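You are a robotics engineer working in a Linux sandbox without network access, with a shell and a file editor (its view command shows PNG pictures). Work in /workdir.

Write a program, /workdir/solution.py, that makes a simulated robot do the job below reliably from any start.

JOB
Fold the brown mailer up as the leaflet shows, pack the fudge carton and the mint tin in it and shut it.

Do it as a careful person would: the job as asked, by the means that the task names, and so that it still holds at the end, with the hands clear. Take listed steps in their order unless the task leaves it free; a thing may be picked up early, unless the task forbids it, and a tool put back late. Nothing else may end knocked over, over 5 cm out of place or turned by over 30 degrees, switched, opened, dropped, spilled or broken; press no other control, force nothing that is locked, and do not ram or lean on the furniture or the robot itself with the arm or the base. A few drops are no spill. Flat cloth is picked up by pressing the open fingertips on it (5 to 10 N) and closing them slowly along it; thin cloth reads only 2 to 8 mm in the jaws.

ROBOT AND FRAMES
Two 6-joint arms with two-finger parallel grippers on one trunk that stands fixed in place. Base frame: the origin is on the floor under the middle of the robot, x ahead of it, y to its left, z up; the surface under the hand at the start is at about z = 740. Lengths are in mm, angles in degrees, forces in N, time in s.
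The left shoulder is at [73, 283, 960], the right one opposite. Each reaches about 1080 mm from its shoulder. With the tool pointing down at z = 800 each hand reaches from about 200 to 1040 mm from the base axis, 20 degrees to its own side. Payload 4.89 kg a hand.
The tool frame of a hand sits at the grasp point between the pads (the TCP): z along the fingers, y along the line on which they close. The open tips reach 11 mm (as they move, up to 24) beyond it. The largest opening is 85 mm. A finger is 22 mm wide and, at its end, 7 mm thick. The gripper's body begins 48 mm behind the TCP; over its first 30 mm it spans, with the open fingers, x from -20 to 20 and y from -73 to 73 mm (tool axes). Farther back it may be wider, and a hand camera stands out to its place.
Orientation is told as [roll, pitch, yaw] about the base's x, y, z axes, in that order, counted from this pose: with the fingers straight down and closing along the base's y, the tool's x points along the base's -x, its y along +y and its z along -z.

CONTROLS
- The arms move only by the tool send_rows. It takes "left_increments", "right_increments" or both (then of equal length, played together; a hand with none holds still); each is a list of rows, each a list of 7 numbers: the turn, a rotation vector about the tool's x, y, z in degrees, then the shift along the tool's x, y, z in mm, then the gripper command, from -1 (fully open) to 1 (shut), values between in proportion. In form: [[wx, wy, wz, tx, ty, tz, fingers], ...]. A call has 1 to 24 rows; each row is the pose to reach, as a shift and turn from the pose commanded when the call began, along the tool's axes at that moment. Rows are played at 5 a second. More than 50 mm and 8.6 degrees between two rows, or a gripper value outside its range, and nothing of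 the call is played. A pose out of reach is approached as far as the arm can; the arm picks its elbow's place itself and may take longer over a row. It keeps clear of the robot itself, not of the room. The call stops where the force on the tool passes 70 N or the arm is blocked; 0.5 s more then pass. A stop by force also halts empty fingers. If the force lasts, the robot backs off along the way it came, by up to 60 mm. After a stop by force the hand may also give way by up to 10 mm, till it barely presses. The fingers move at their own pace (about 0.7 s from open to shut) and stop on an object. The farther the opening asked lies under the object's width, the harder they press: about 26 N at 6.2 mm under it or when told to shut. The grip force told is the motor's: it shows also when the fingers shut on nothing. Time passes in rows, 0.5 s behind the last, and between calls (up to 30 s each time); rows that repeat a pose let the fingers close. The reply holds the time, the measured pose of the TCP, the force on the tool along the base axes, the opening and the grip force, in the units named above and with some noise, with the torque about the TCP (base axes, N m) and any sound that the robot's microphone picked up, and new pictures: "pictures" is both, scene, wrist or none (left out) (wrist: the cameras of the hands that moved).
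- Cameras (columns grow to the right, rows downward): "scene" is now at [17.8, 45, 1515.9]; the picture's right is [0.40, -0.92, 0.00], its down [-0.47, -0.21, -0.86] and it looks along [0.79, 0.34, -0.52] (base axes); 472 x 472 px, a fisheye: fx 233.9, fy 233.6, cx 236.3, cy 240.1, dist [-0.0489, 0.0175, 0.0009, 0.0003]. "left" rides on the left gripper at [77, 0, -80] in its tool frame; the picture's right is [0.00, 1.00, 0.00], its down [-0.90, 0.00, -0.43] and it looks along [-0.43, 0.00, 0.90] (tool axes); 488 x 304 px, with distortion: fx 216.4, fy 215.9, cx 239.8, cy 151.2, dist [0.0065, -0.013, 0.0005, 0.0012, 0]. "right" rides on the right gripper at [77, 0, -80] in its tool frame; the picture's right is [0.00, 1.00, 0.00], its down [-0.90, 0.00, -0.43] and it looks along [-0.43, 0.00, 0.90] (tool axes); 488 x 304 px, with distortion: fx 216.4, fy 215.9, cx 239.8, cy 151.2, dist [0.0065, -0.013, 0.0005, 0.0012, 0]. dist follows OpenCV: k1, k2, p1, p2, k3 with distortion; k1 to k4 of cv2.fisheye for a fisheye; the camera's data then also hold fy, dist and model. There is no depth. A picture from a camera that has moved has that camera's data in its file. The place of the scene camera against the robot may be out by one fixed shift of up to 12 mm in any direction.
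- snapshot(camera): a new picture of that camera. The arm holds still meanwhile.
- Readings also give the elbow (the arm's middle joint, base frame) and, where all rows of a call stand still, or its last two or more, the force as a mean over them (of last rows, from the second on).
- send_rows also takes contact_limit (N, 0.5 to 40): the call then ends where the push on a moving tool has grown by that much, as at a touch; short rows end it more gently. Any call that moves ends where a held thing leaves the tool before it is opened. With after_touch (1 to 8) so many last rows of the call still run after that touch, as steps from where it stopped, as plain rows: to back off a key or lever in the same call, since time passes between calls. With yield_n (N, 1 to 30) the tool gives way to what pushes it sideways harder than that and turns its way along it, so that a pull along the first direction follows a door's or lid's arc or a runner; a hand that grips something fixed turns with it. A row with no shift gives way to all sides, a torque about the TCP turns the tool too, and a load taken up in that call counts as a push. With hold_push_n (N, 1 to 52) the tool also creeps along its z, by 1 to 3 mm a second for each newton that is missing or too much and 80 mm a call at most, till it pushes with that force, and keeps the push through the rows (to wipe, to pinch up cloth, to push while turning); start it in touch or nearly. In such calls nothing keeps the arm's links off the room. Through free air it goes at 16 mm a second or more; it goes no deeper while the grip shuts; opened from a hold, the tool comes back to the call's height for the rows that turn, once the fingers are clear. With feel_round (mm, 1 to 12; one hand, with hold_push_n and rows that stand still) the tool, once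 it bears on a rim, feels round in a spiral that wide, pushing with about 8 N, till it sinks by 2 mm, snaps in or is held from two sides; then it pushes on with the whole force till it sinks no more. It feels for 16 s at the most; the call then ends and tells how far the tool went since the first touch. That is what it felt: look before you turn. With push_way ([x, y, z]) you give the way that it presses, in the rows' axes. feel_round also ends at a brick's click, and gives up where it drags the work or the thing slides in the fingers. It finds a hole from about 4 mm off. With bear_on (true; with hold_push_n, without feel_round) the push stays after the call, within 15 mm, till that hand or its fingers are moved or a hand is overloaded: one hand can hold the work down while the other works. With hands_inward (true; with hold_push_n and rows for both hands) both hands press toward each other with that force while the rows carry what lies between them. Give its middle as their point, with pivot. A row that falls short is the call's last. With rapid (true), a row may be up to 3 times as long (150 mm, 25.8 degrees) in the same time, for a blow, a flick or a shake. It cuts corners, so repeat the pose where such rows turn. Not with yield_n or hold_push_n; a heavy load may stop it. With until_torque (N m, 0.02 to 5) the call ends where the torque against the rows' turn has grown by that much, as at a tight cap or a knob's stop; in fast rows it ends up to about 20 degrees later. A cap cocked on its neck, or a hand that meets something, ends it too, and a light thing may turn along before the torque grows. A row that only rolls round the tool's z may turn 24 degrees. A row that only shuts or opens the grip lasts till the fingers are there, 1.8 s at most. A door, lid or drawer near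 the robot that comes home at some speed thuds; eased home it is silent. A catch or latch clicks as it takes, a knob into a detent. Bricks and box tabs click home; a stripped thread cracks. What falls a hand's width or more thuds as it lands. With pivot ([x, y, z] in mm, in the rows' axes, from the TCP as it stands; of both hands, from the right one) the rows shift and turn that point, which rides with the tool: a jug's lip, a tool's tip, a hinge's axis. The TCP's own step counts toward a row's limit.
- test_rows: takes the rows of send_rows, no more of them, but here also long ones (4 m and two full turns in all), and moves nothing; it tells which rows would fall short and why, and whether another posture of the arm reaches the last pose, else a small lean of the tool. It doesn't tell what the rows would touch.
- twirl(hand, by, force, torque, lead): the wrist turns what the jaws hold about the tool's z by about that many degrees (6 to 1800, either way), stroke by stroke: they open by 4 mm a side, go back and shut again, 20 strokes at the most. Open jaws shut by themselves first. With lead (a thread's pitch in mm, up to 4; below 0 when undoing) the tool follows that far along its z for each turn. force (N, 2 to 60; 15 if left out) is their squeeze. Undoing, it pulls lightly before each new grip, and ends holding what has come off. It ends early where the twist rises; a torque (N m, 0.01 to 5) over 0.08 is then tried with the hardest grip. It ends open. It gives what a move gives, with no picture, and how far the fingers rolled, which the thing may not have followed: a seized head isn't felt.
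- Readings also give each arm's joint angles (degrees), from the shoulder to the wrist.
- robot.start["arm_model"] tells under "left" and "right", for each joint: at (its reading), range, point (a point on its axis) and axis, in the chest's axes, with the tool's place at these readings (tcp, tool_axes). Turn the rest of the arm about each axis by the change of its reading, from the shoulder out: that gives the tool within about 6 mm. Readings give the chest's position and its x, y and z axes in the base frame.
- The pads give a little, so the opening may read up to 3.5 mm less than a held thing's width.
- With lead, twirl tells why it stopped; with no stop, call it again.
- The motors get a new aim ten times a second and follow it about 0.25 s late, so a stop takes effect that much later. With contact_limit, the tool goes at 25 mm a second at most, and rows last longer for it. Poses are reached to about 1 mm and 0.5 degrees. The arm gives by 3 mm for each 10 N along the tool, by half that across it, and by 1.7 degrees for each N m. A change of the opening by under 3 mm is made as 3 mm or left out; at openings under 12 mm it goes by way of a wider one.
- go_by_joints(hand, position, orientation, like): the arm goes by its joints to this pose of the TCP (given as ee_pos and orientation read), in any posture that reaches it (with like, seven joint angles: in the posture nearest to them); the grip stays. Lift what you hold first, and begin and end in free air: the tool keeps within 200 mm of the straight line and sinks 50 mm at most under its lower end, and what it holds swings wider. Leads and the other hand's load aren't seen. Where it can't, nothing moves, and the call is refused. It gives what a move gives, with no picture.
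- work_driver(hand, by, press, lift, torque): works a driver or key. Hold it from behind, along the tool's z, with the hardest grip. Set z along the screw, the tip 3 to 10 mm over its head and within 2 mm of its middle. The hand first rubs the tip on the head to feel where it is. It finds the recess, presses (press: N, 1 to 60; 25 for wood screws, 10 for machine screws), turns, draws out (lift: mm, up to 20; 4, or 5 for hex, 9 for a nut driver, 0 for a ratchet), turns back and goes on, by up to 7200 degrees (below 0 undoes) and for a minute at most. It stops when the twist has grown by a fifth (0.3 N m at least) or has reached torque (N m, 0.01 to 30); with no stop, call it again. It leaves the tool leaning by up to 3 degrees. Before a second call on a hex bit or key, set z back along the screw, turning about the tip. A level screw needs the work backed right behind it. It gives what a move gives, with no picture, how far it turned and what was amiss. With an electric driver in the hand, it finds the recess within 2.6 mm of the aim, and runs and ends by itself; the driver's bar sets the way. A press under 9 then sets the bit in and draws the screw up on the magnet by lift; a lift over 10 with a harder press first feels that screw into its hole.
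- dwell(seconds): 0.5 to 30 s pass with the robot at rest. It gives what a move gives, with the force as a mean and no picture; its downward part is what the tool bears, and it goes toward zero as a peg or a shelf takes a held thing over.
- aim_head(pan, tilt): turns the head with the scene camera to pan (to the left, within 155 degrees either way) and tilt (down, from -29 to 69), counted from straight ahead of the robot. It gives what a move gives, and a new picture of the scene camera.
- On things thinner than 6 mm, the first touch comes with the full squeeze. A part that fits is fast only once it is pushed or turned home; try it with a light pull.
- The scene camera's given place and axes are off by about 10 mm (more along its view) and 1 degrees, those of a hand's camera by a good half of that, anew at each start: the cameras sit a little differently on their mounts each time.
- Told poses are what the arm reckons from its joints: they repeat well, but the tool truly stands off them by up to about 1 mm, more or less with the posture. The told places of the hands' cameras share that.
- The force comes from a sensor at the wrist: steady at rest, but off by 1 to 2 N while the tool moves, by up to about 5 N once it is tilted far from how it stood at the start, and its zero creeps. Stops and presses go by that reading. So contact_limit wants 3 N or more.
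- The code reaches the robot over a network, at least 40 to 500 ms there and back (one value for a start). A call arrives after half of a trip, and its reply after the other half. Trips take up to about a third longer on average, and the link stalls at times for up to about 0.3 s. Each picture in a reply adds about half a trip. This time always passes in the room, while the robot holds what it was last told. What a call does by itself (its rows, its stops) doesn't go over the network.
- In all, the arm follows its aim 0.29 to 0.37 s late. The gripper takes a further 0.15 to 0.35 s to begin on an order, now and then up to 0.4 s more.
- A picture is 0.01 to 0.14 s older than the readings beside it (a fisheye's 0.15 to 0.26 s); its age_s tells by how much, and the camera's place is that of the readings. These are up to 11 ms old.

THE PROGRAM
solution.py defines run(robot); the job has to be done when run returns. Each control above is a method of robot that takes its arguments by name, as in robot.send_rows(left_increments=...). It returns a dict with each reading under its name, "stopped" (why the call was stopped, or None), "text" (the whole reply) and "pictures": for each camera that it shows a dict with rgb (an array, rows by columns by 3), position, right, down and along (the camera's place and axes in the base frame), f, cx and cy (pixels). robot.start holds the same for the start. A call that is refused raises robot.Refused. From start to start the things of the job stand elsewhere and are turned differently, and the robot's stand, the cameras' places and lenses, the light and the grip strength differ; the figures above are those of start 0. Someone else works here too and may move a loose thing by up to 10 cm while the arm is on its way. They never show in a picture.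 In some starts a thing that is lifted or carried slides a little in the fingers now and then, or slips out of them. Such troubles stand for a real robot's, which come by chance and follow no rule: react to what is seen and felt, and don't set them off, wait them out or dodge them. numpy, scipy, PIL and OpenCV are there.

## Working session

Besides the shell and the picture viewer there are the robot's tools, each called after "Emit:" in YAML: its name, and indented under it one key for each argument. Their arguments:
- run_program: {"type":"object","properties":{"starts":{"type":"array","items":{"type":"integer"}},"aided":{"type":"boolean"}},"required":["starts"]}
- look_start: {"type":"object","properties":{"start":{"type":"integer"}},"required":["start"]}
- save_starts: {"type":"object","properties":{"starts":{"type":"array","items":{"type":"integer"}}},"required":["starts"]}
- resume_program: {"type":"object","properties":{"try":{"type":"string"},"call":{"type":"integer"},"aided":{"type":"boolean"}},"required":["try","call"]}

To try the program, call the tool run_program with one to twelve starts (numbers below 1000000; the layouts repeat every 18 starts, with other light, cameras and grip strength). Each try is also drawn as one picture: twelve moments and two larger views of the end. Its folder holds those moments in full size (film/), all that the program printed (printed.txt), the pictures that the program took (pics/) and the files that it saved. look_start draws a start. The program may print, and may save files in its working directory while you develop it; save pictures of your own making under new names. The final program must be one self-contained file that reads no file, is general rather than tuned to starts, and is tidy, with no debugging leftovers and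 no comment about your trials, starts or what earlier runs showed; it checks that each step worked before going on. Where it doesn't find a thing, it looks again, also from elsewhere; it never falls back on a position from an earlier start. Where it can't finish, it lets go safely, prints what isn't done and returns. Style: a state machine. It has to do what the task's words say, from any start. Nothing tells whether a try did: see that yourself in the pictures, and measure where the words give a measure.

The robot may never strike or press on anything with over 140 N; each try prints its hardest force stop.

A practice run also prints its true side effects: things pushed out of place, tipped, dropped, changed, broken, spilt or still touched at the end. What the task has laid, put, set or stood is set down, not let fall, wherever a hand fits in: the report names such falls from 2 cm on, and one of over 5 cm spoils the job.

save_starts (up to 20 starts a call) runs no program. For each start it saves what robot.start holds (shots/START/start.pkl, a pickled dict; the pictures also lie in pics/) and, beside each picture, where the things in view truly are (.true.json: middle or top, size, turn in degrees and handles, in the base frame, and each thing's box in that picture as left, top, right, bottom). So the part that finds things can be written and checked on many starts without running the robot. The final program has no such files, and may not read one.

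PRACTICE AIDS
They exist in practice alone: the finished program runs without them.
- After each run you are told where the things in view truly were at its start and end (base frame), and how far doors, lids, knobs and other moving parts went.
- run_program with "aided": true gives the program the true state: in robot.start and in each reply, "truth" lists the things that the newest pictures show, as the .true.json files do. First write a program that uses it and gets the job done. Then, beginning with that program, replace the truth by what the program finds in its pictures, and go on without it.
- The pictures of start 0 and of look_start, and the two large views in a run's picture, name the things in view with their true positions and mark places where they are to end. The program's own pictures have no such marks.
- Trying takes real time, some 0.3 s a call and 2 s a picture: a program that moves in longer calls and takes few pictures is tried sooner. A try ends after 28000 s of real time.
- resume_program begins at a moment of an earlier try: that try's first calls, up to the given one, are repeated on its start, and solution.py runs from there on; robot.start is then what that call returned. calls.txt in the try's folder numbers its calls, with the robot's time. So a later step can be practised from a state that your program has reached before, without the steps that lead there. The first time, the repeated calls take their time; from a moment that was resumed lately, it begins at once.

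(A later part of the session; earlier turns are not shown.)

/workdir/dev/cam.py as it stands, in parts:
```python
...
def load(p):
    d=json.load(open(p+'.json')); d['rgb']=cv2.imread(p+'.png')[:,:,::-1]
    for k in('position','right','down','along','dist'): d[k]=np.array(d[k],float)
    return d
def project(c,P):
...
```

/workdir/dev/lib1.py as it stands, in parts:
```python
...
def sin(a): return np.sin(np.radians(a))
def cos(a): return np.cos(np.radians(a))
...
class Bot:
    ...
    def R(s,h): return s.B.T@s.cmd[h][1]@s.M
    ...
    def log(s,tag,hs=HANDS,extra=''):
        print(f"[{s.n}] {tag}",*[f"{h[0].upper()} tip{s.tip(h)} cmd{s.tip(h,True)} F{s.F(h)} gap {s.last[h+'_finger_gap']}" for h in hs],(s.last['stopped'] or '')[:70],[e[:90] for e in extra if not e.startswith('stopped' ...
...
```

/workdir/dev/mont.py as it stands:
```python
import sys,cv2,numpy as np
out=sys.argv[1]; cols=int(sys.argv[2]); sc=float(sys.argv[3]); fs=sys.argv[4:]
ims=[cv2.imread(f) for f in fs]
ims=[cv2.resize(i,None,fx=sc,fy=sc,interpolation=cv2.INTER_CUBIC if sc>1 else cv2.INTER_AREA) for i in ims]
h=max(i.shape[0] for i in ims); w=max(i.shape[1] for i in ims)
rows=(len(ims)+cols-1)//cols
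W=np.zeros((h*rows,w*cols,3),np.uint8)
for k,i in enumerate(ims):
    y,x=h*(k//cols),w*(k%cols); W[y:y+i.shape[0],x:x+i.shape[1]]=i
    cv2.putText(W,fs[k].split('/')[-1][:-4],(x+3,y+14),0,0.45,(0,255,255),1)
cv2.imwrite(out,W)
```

View /workdir/m.png

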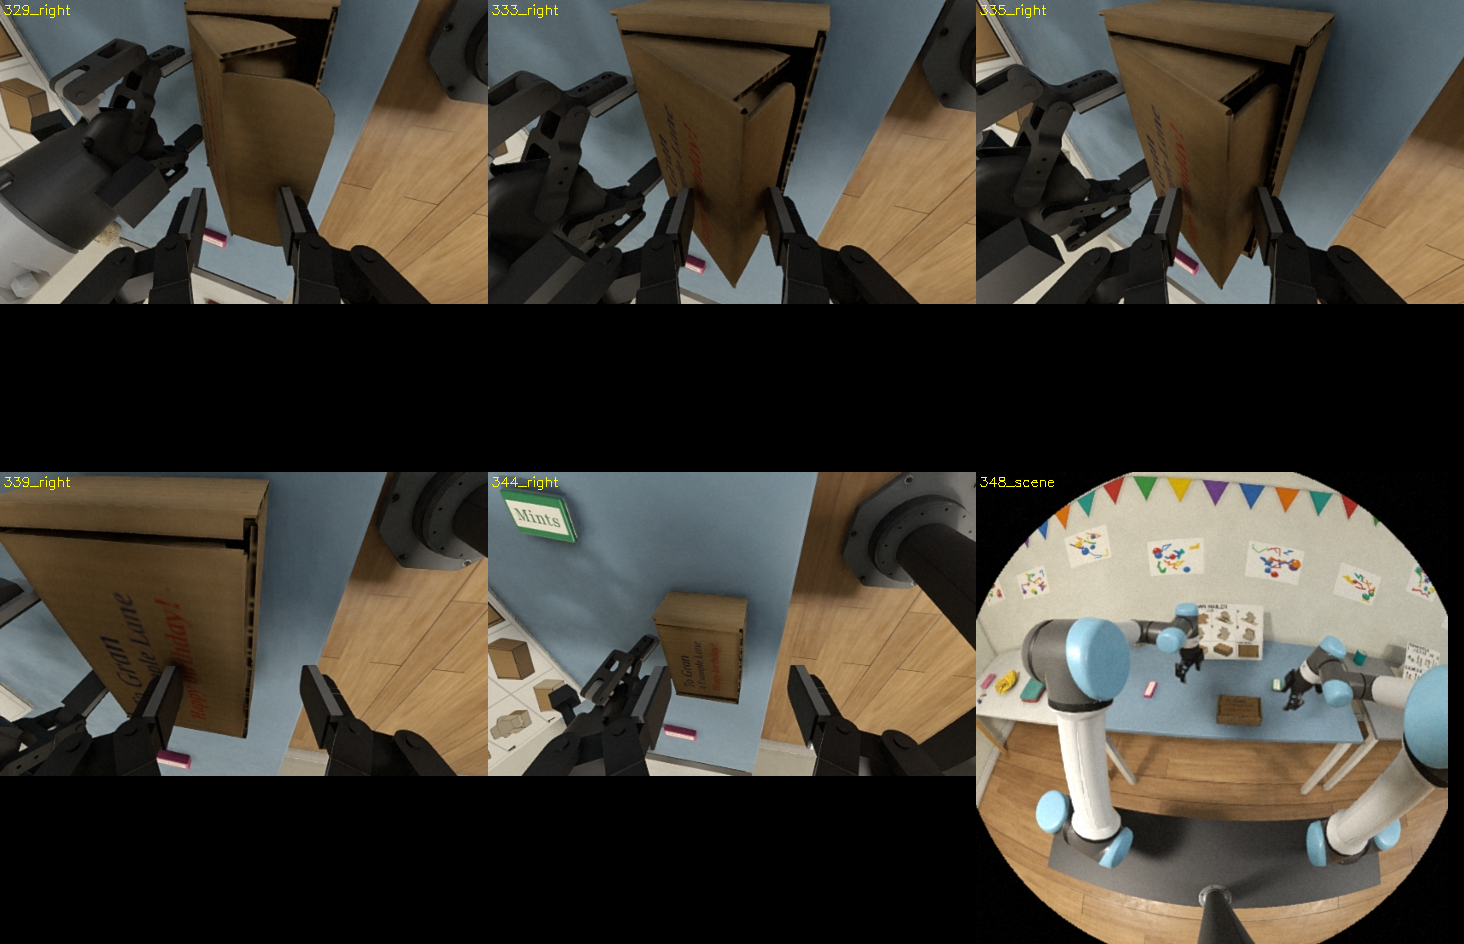

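```bash
cd /workdir; python3 - <<'E'
import json,glob,pickle,numpy as np
for s in range(18):
    T={}
    for f in glob.glob(f'shots/{s}/pics/*.true.json'):
        d=json.load(open(f)); d=d.get('things',d) if isinstance(d,dict) else d
        for t in d: T[t['name']]=t
    S=pickle.load(open(f'shots/{s}/start.pkl','rb'))
    g=lambda n:(f"{T[n]['centre'][0]:.0f},{T[n]['centre'][1]:.0f} @{T[n]['yaw']:.0f}" if n in T else '-')
    print(s,'| blank',g('brown mailer'),'| carton',g('fudge carton'),'| tin',g('mint tin'),'| leaf',g('leaflet'),'| L',np.round(S['left_ee_pos']),'R',np.round(S['right_ee_pos']),S['head pan, tilt'],[n for n in T if not n.startswith(('brown','fudge','mint','leaf'))], T['brown mailer']['centre'][2])
print(T['brown mailer'],T['fudge carton'],T['mint tin'],T.get('leaflet'))
print(S.keys())
E
python3 dev/mont.py m.png 6 0.62 $(for s in $(seq 0 17); do ls shots/$s/pics/*scene.png; done)
```

```text
0 | blank 685,101 @168 | carton 743,352 @175 | tin 812,-246 @172 | leaf - | L [ 661.  343. 1049.] R [ 708. -254. 1007.] [23.4, 31.2] [] 741.0
1 | blank 737,100 @29 | carton 878,389 @101 | tin 937,-173 @-156 | leaf - | L [ 583.  297. 1078.] R [ 672. -160. 1004.] [8.5, 43.2] [] 741.0
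2 | blank 709,-18 @43 | carton 732,358 @117 | tin 936,-340 @154 | leaf - | L [592. 275. 976.] R [ 382. -619. 1029.] [1.3, 44.5] [] 741.0
3 | blank 766,2 @157 | carton 734,288 @120 | tin 759,-382 @108 | leaf - | L [ 524.  200. 1038.] R [ 610. -280. 1063.] [1.8, 28.0] [] 741.0
4 | blank 806,20 @52 | carton 762,347 @-157 | tin 759,-233 @148 | leaf - | L [ 511.  232. 1078.] R [ 671. -263. 1043.] [-0.4, 26.7] [] 741.0
5 | blank 763,45 @-23 | carton 707,426 @66 | tin 909,-217 @-103 | leaf - | L [ 539.  350. 1066.] R [ 400. -587. 1022.] [-8.5, 32.0] [] 741.0
6 | blank 716,71 @32 | carton 909,358 @30 | tin 778,-299 @-63 | leaf - | L [ 609.  359. 1023.] R [ 612. -197. 1067.] [25.4, 42.2] [] 741.0
7 | blank 623,-34 @-99 | carton 812,267 @-116 | tin 747,-263 @22 | leaf - | L [ 524.  201. 1020.] R [ 715. -340. 1020.] [9.6, 45.1] [] 741.0
8 | blank 590,9 @-101 | carton 641,257 @-39 | tin 562,-346 @-134 | leaf - | L [ 536.  164. 1065.] R [ 611. -327.  982.] [-23.8, 63.1] [] 741.0
9 | blank 673,-46 @109 | carton 621,363 @117 | tin 639,-426 @-175 | leaf - | L [ 528.  188. 1044.] R [ 509. -234. 1000.] [2.5, 56.2] [] 741.0
10 | blank 600,-55 @-126 | carton 848,172 @-10 | tin 743,-298 @178 | leaf - | L [ 671.  236. 1050.] R [ 500. -329. 1037.] [0.1, 54.8] [] 741.0
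11 | blank 760,-45 @19 | carton 846,247 @-148 | tin 699,-325 @166 | leaf - | L [ 628.  276. 1068.] R [ 523. -200. 1049.] [-3.4, 57.7] [] 741.0
12 | blank 624,-95 @-152 | carton 691,251 @-163 | tin 786,-386 @-117 | leaf - | L [ 540.  149. 1014.] R [ 544. -248. 1000.] [2.8, 49.0] [] 741.0
13 | blank 600,56 @-139 | carton 770,398 @-145 | tin 665,-248 @-146 | leaf - | L [ 647.  325. 1008.] R [ 640. -148.  974.] [29.7, 55.4] [] 741.0
14 | blank 713,16 @-56 | carton 850,259 @60 | tin 770,-246 @-94 | leaf - | L [ 657.  225. 1037.] R [ 594. -220. 1014.] [10.5, 44.9] [] 741.0
15 | blank 879,77 @45 | carton 953,312 @136 | tin 807,-152 @-21 | leaf - | L [ 552.  327. 1018.] R [ 532. -174. 1067.] [24.7, 17.7] [] 741.0
16 | blank 734,10 @-54 | carton 1009,293 @40 | tin 951,-318 @-25 | leaf - | L [ 686.  268. 1033.] R [ 611. -199. 1048.] [22.3, 56.6] [] 741.0
17 | blank 686,136 @124 | carton 690,504 @47 | tin 832,-175 @118 | leaf - | L [ 562.  413. 1035.] R [ 601. -111. 1032.] [10.7, 45.7] [] 741.0
{'name': 'brown mailer', 'centre': [686.0, 136.0, 741.0], 'size': [176.0, 108.0, 3.0], 'yaw': 124.0, 'tilt': 0, 'foot_top_z': [740.0, 743.0], 'box': [49, 118, 152, 203]} {'name': 'fudge carton', 'centre': [690.0, 504.0, 749.0], 'size': [95.0, 40.0, 18.0], 'yaw': 47.0, 'tilt': 0, 'foot_top_z': [740.0, 758.0], 'box': [263, 143, 312, 187]} {'name': 'mint tin', 'centre': [832.0, -175.0, 749.0], 'size': [76.0, 49.0, 18.0], 'yaw': 118.0, 'tilt': 0, 'foot_top_z': [740.0, 758.0], 'box': [-13, 209, 5, 235]} None
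dict_keys(['stopped', 'text', 'time', 'left_ee_pos', 'left_orientation', 'left_contact_force', 'left_moment', 'left_finger_gap', 'left_grasp_force', 'left_joint angles', 'left_elbow', 'right_ee_pos', 'right_orientation', 'right_contact_force', 'right_moment', 'right_finger_gap', 'right_grasp_force', 'right_joint angles', 'right_elbow', 'chest position', 'chest axes', 'head pan, tilt', 'pictures', 'arm_model'])
```

View /workdir/m.png

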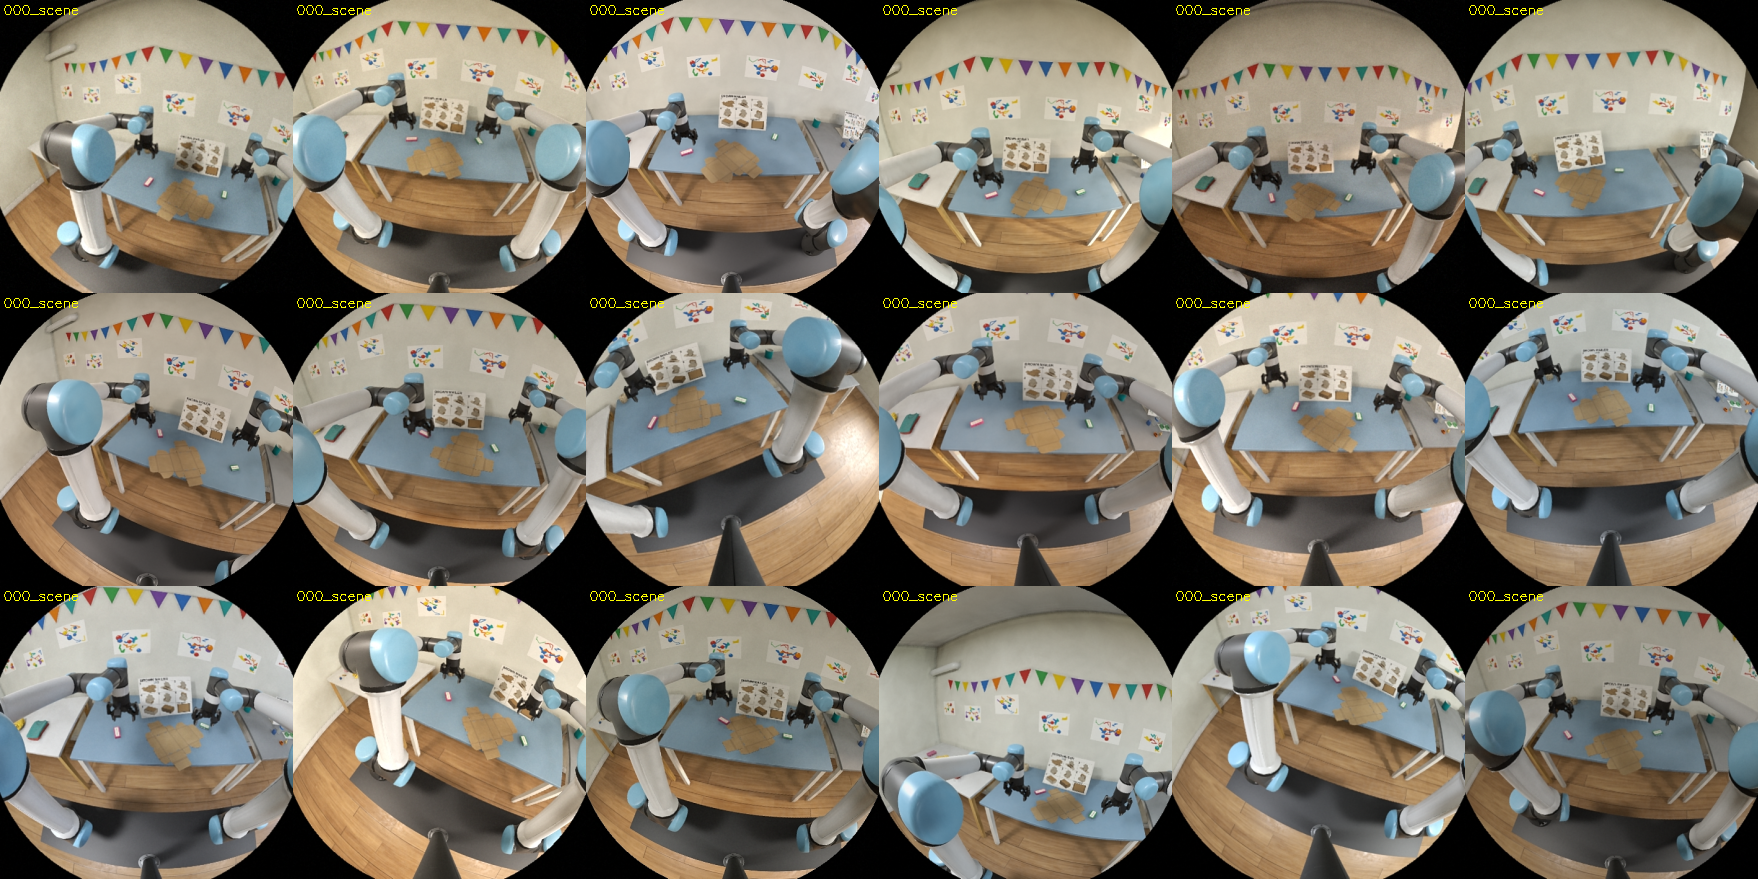

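```bash
cd /workdir/dev
cat > col.py <<'E'
import json,glob,numpy as np,cam,cv2
np.set_printoptions(precision=2,suppress=True,linewidth=200)
for s in range(18):
    out=[]
    T={}
    for f in glob.glob(f'../shots/{s}/pics/*.true.json'):
        d=json.load(open(f)); d=d.get('things',d) if isinstance(d,dict) else d
        for t in d: T[t['name']]=t
    m=T['brown mailer']; a=np.radians(m['yaw']); R=np.array([[np.cos(a),-np.sin(a),0],[np.sin(a),np.cos(a),0],[0,0,1]])
    for n in('scene','left','right'):
        c=cam.load(f'../shots/{s}/pics/000_{n}'); im=c['rgb'].astype(float)
        def samp(P):
            uv=cam.project(c,P).round().astype(int); ok=(uv[:,0]>=0)&(uv[:,1]>=0)&(uv[:,0]<im.shape[1])&(uv[:,1]<(im.shape[0] if n=='scene' else 170))
            return np.median(im[uv[ok,1],uv[ok,0]],0) if ok.sum()>8 else np.full(3,np.nan)
        g=np.random.RandomState(0).rand(300,3)
        card=samp((g*[140,300,0]-[70,90,0])@R.T+m['centre']); tab=samp(np.vstack([g*[300,100,0]+[640,300,740],g*[300,100,0]+[640,-420,740]]))
        f=lambda p:f"{p[0]:3.0f},{p[1]:3.0f},{p[2]:3.0f} {np.log(p[0]/p[2]):5.2f} {np.log(p[1]**2/p[0]/p[2])/2:5.2f}"
        out.append(f(card)+' |'+f(tab))
    print(f'{s:2d}',' || '.join(out))
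E
python3 col.py; cd ..; python3 dev/mont.py m.png 4 0.8 shots/{1,3,4,7,8,10,12,15}/pics/000_left.png shots/{0,3,4,7,8,10,13,15}/pics/000_right.png
```

```text
 0 136,110, 74  0.61  0.09 |124,144,154 -0.22  0.04 || 101, 77, 50  0.70  0.08 |101,111,116 -0.14  0.03 || 114, 91, 60  0.64  0.10 |102,119,127 -0.22  0.04
 1 172,140, 92  0.63  0.11 |137,150,153 -0.11  0.04 || 175,146, 96  0.60  0.12 |141,156,160 -0.13  0.04 || 166,131, 84  0.68  0.10 |129,141,142 -0.10  0.04
 2 150,123, 89  0.53  0.06 |135,153,168 -0.22  0.02 || 129,105, 76  0.53  0.06 |124,140,152 -0.20  0.02 || nan,nan,nan   nan   nan |nan,nan,nan   nan   nan
 3 151,124, 86  0.57  0.09 |136,155,163 -0.18  0.04 || 173,152,109  0.46  0.10 |128,155,167 -0.27  0.06 || 179,152,107  0.51  0.09 |155,180,192 -0.21  0.05
 4 122, 93, 60  0.71  0.08 |119,129,136 -0.13  0.01 || 134,105, 69  0.67  0.09 |107,121,126 -0.17  0.04 || 128, 98, 65  0.67  0.08 |122,135,141 -0.15  0.03
 5 140,115, 78  0.58  0.10 |125,145,154 -0.21  0.04 || 141,111, 75  0.63  0.08 |128,142,148 -0.15  0.03 || nan,nan,nan   nan   nan |nan,nan,nan   nan   nan
 6 147,118, 83  0.57  0.06 |114,132,142 -0.22  0.04 || 132,108, 76  0.55  0.07 | 98,117,131 -0.29  0.03 || 147,121, 87  0.52  0.07 |119,139,153 -0.25  0.03
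 7 133,106, 71  0.63  0.09 |111,129,140 -0.23  0.03 || 137,108, 72  0.64  0.08 |113,130,140 -0.21  0.03 || 152,120, 80  0.64  0.08 |123,140,148 -0.19  0.04
 8 144,119, 85  0.53  0.07 |115,139,149 -0.26  0.06 || 137,114, 82  0.51  0.07 | 97,117,130 -0.29  0.04 || 132,114, 85  0.44  0.07 |110,139,158 -0.36  0.05
 9 169,136, 92  0.61  0.09 |112,129,140 -0.22  0.03 || 179,139, 92  0.67  0.08 |135,137,144 -0.06 -0.02 || 219,171,112  0.67  0.09 |nan,nan,nan   nan   nan
10 153,123, 85  0.59  0.08 |141,160,170 -0.19  0.03 || 161,130, 90  0.58  0.08 |149,166,178 -0.18  0.02 || 175,136, 92  0.64  0.07 |nan,nan,nan   nan   nan
11 145,126, 96  0.41  0.06 |116,144,164 -0.35  0.04 || 137,115, 86  0.47  0.06 |108,130,149 -0.32  0.02 || 161,133, 96  0.52  0.07 |137,161,174 -0.24  0.04
12 162,141,108  0.41  0.06 |127,149,164 -0.26  0.03 || 164,137,102  0.48  0.06 |146,166,183 -0.23  0.02 || 162,142,106  0.42  0.08 |133,161,179 -0.30  0.04
13 175,140, 94  0.62  0.09 |141,159,166 -0.16  0.04 || 148,114, 74  0.69  0.09 |124,135,137 -0.10  0.04 || 133,107, 70  0.64  0.10 |111,128,133 -0.18  0.05
14 125,102, 69  0.59  0.09 |103,121,130 -0.23  0.04 || 132,113, 80  0.50  0.09 |100,125,141 -0.34  0.05 || 151,119, 81  0.62  0.07 |132,148,156 -0.17  0.03
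15 123,105, 76  0.48  0.08 |122,146,165 -0.30  0.03 || nan,nan,nan   nan   nan |111,134,149 -0.29  0.04 || nan,nan,nan   nan   nan |116,141,158 -0.31  0.04
16 158,135, 97  0.49  0.09 |124,150,169 -0.31  0.04 || 160,130, 90  0.58  0.08 |116,136,148 -0.24  0.04 || 157,134, 95  0.50  0.09 |139,166,182 -0.27  0.04
17 113, 92, 64  0.57  0.08 | 92,108,117 -0.24  0.04 || 144,126, 91  0.46  0.10 |116,144,162 -0.33  0.05 || 133,112, 81  0.50  0.08 |115,137,154 -0.29  0.03
```

View /workdir/m.png

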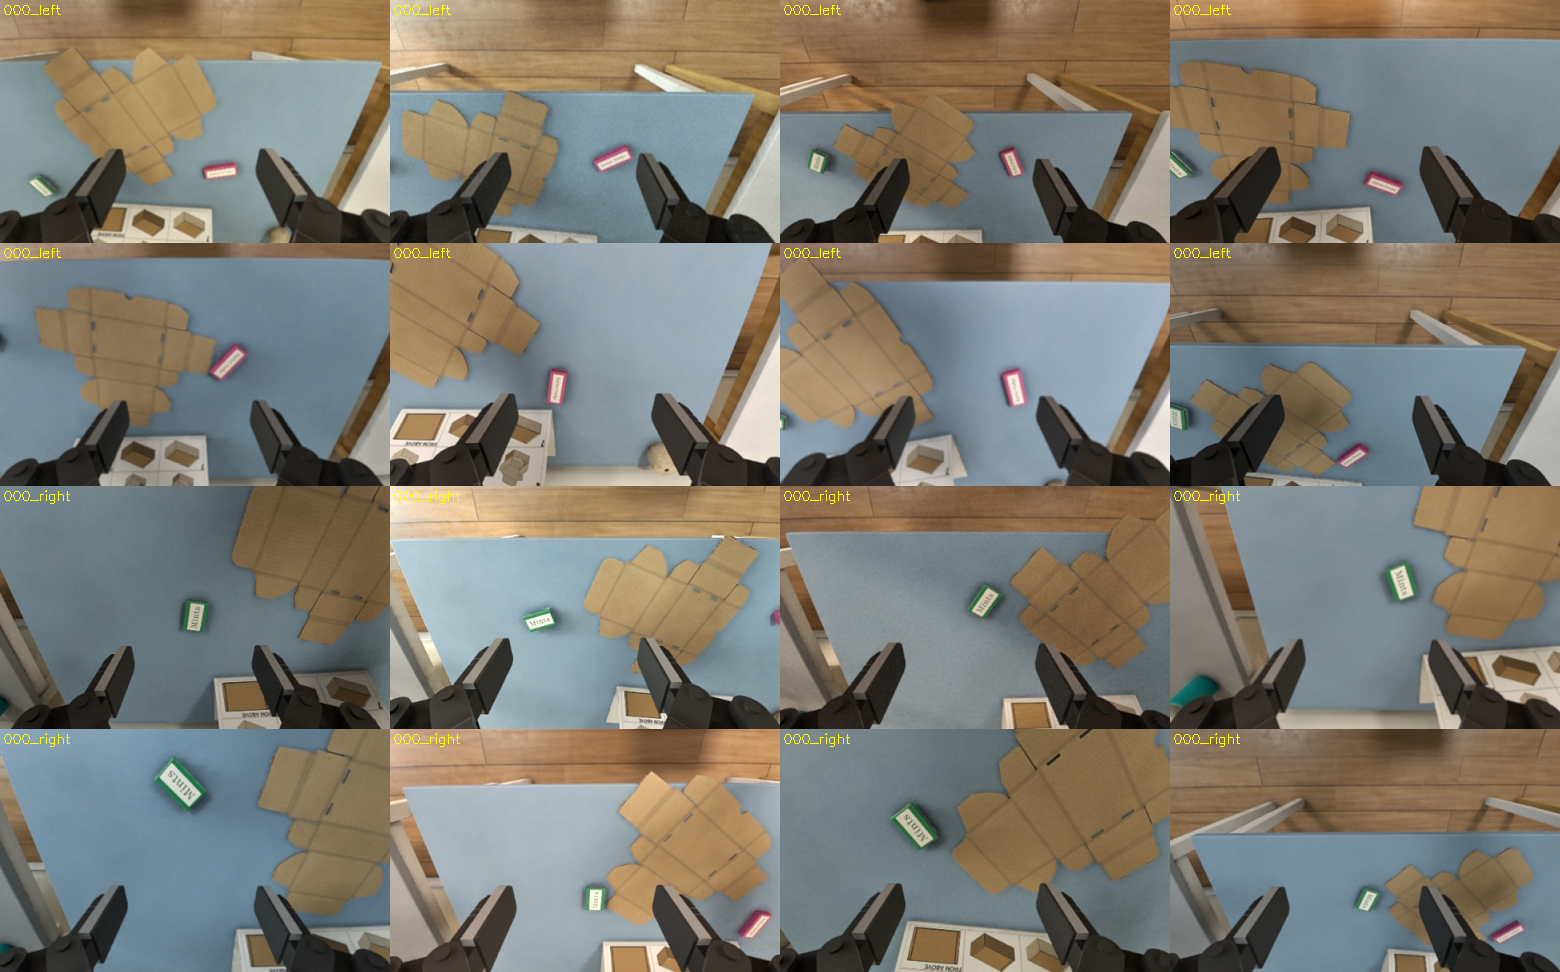

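```bash
cd /workdir; ls; ls dev
```

```text
__pycache__
dev
m.png
pics
runs
shots
solution.py
start0
cam.py
col.py
e1.py
e10.py
e11.py
e12.py
e13.py
e14.py
e15.py
e16.py
e17.py
e18.py
e2.py
e3.py
e4.py
e5.py
e6.py
e7.py
e8.py
e9.py
kin.py
lib0.py
lib1.py
mk
model.py
mont.py
off.py
ops.py
ops2.py
ops3.py
ops4.py
ops5.py
pr
reach.py
t.py
```

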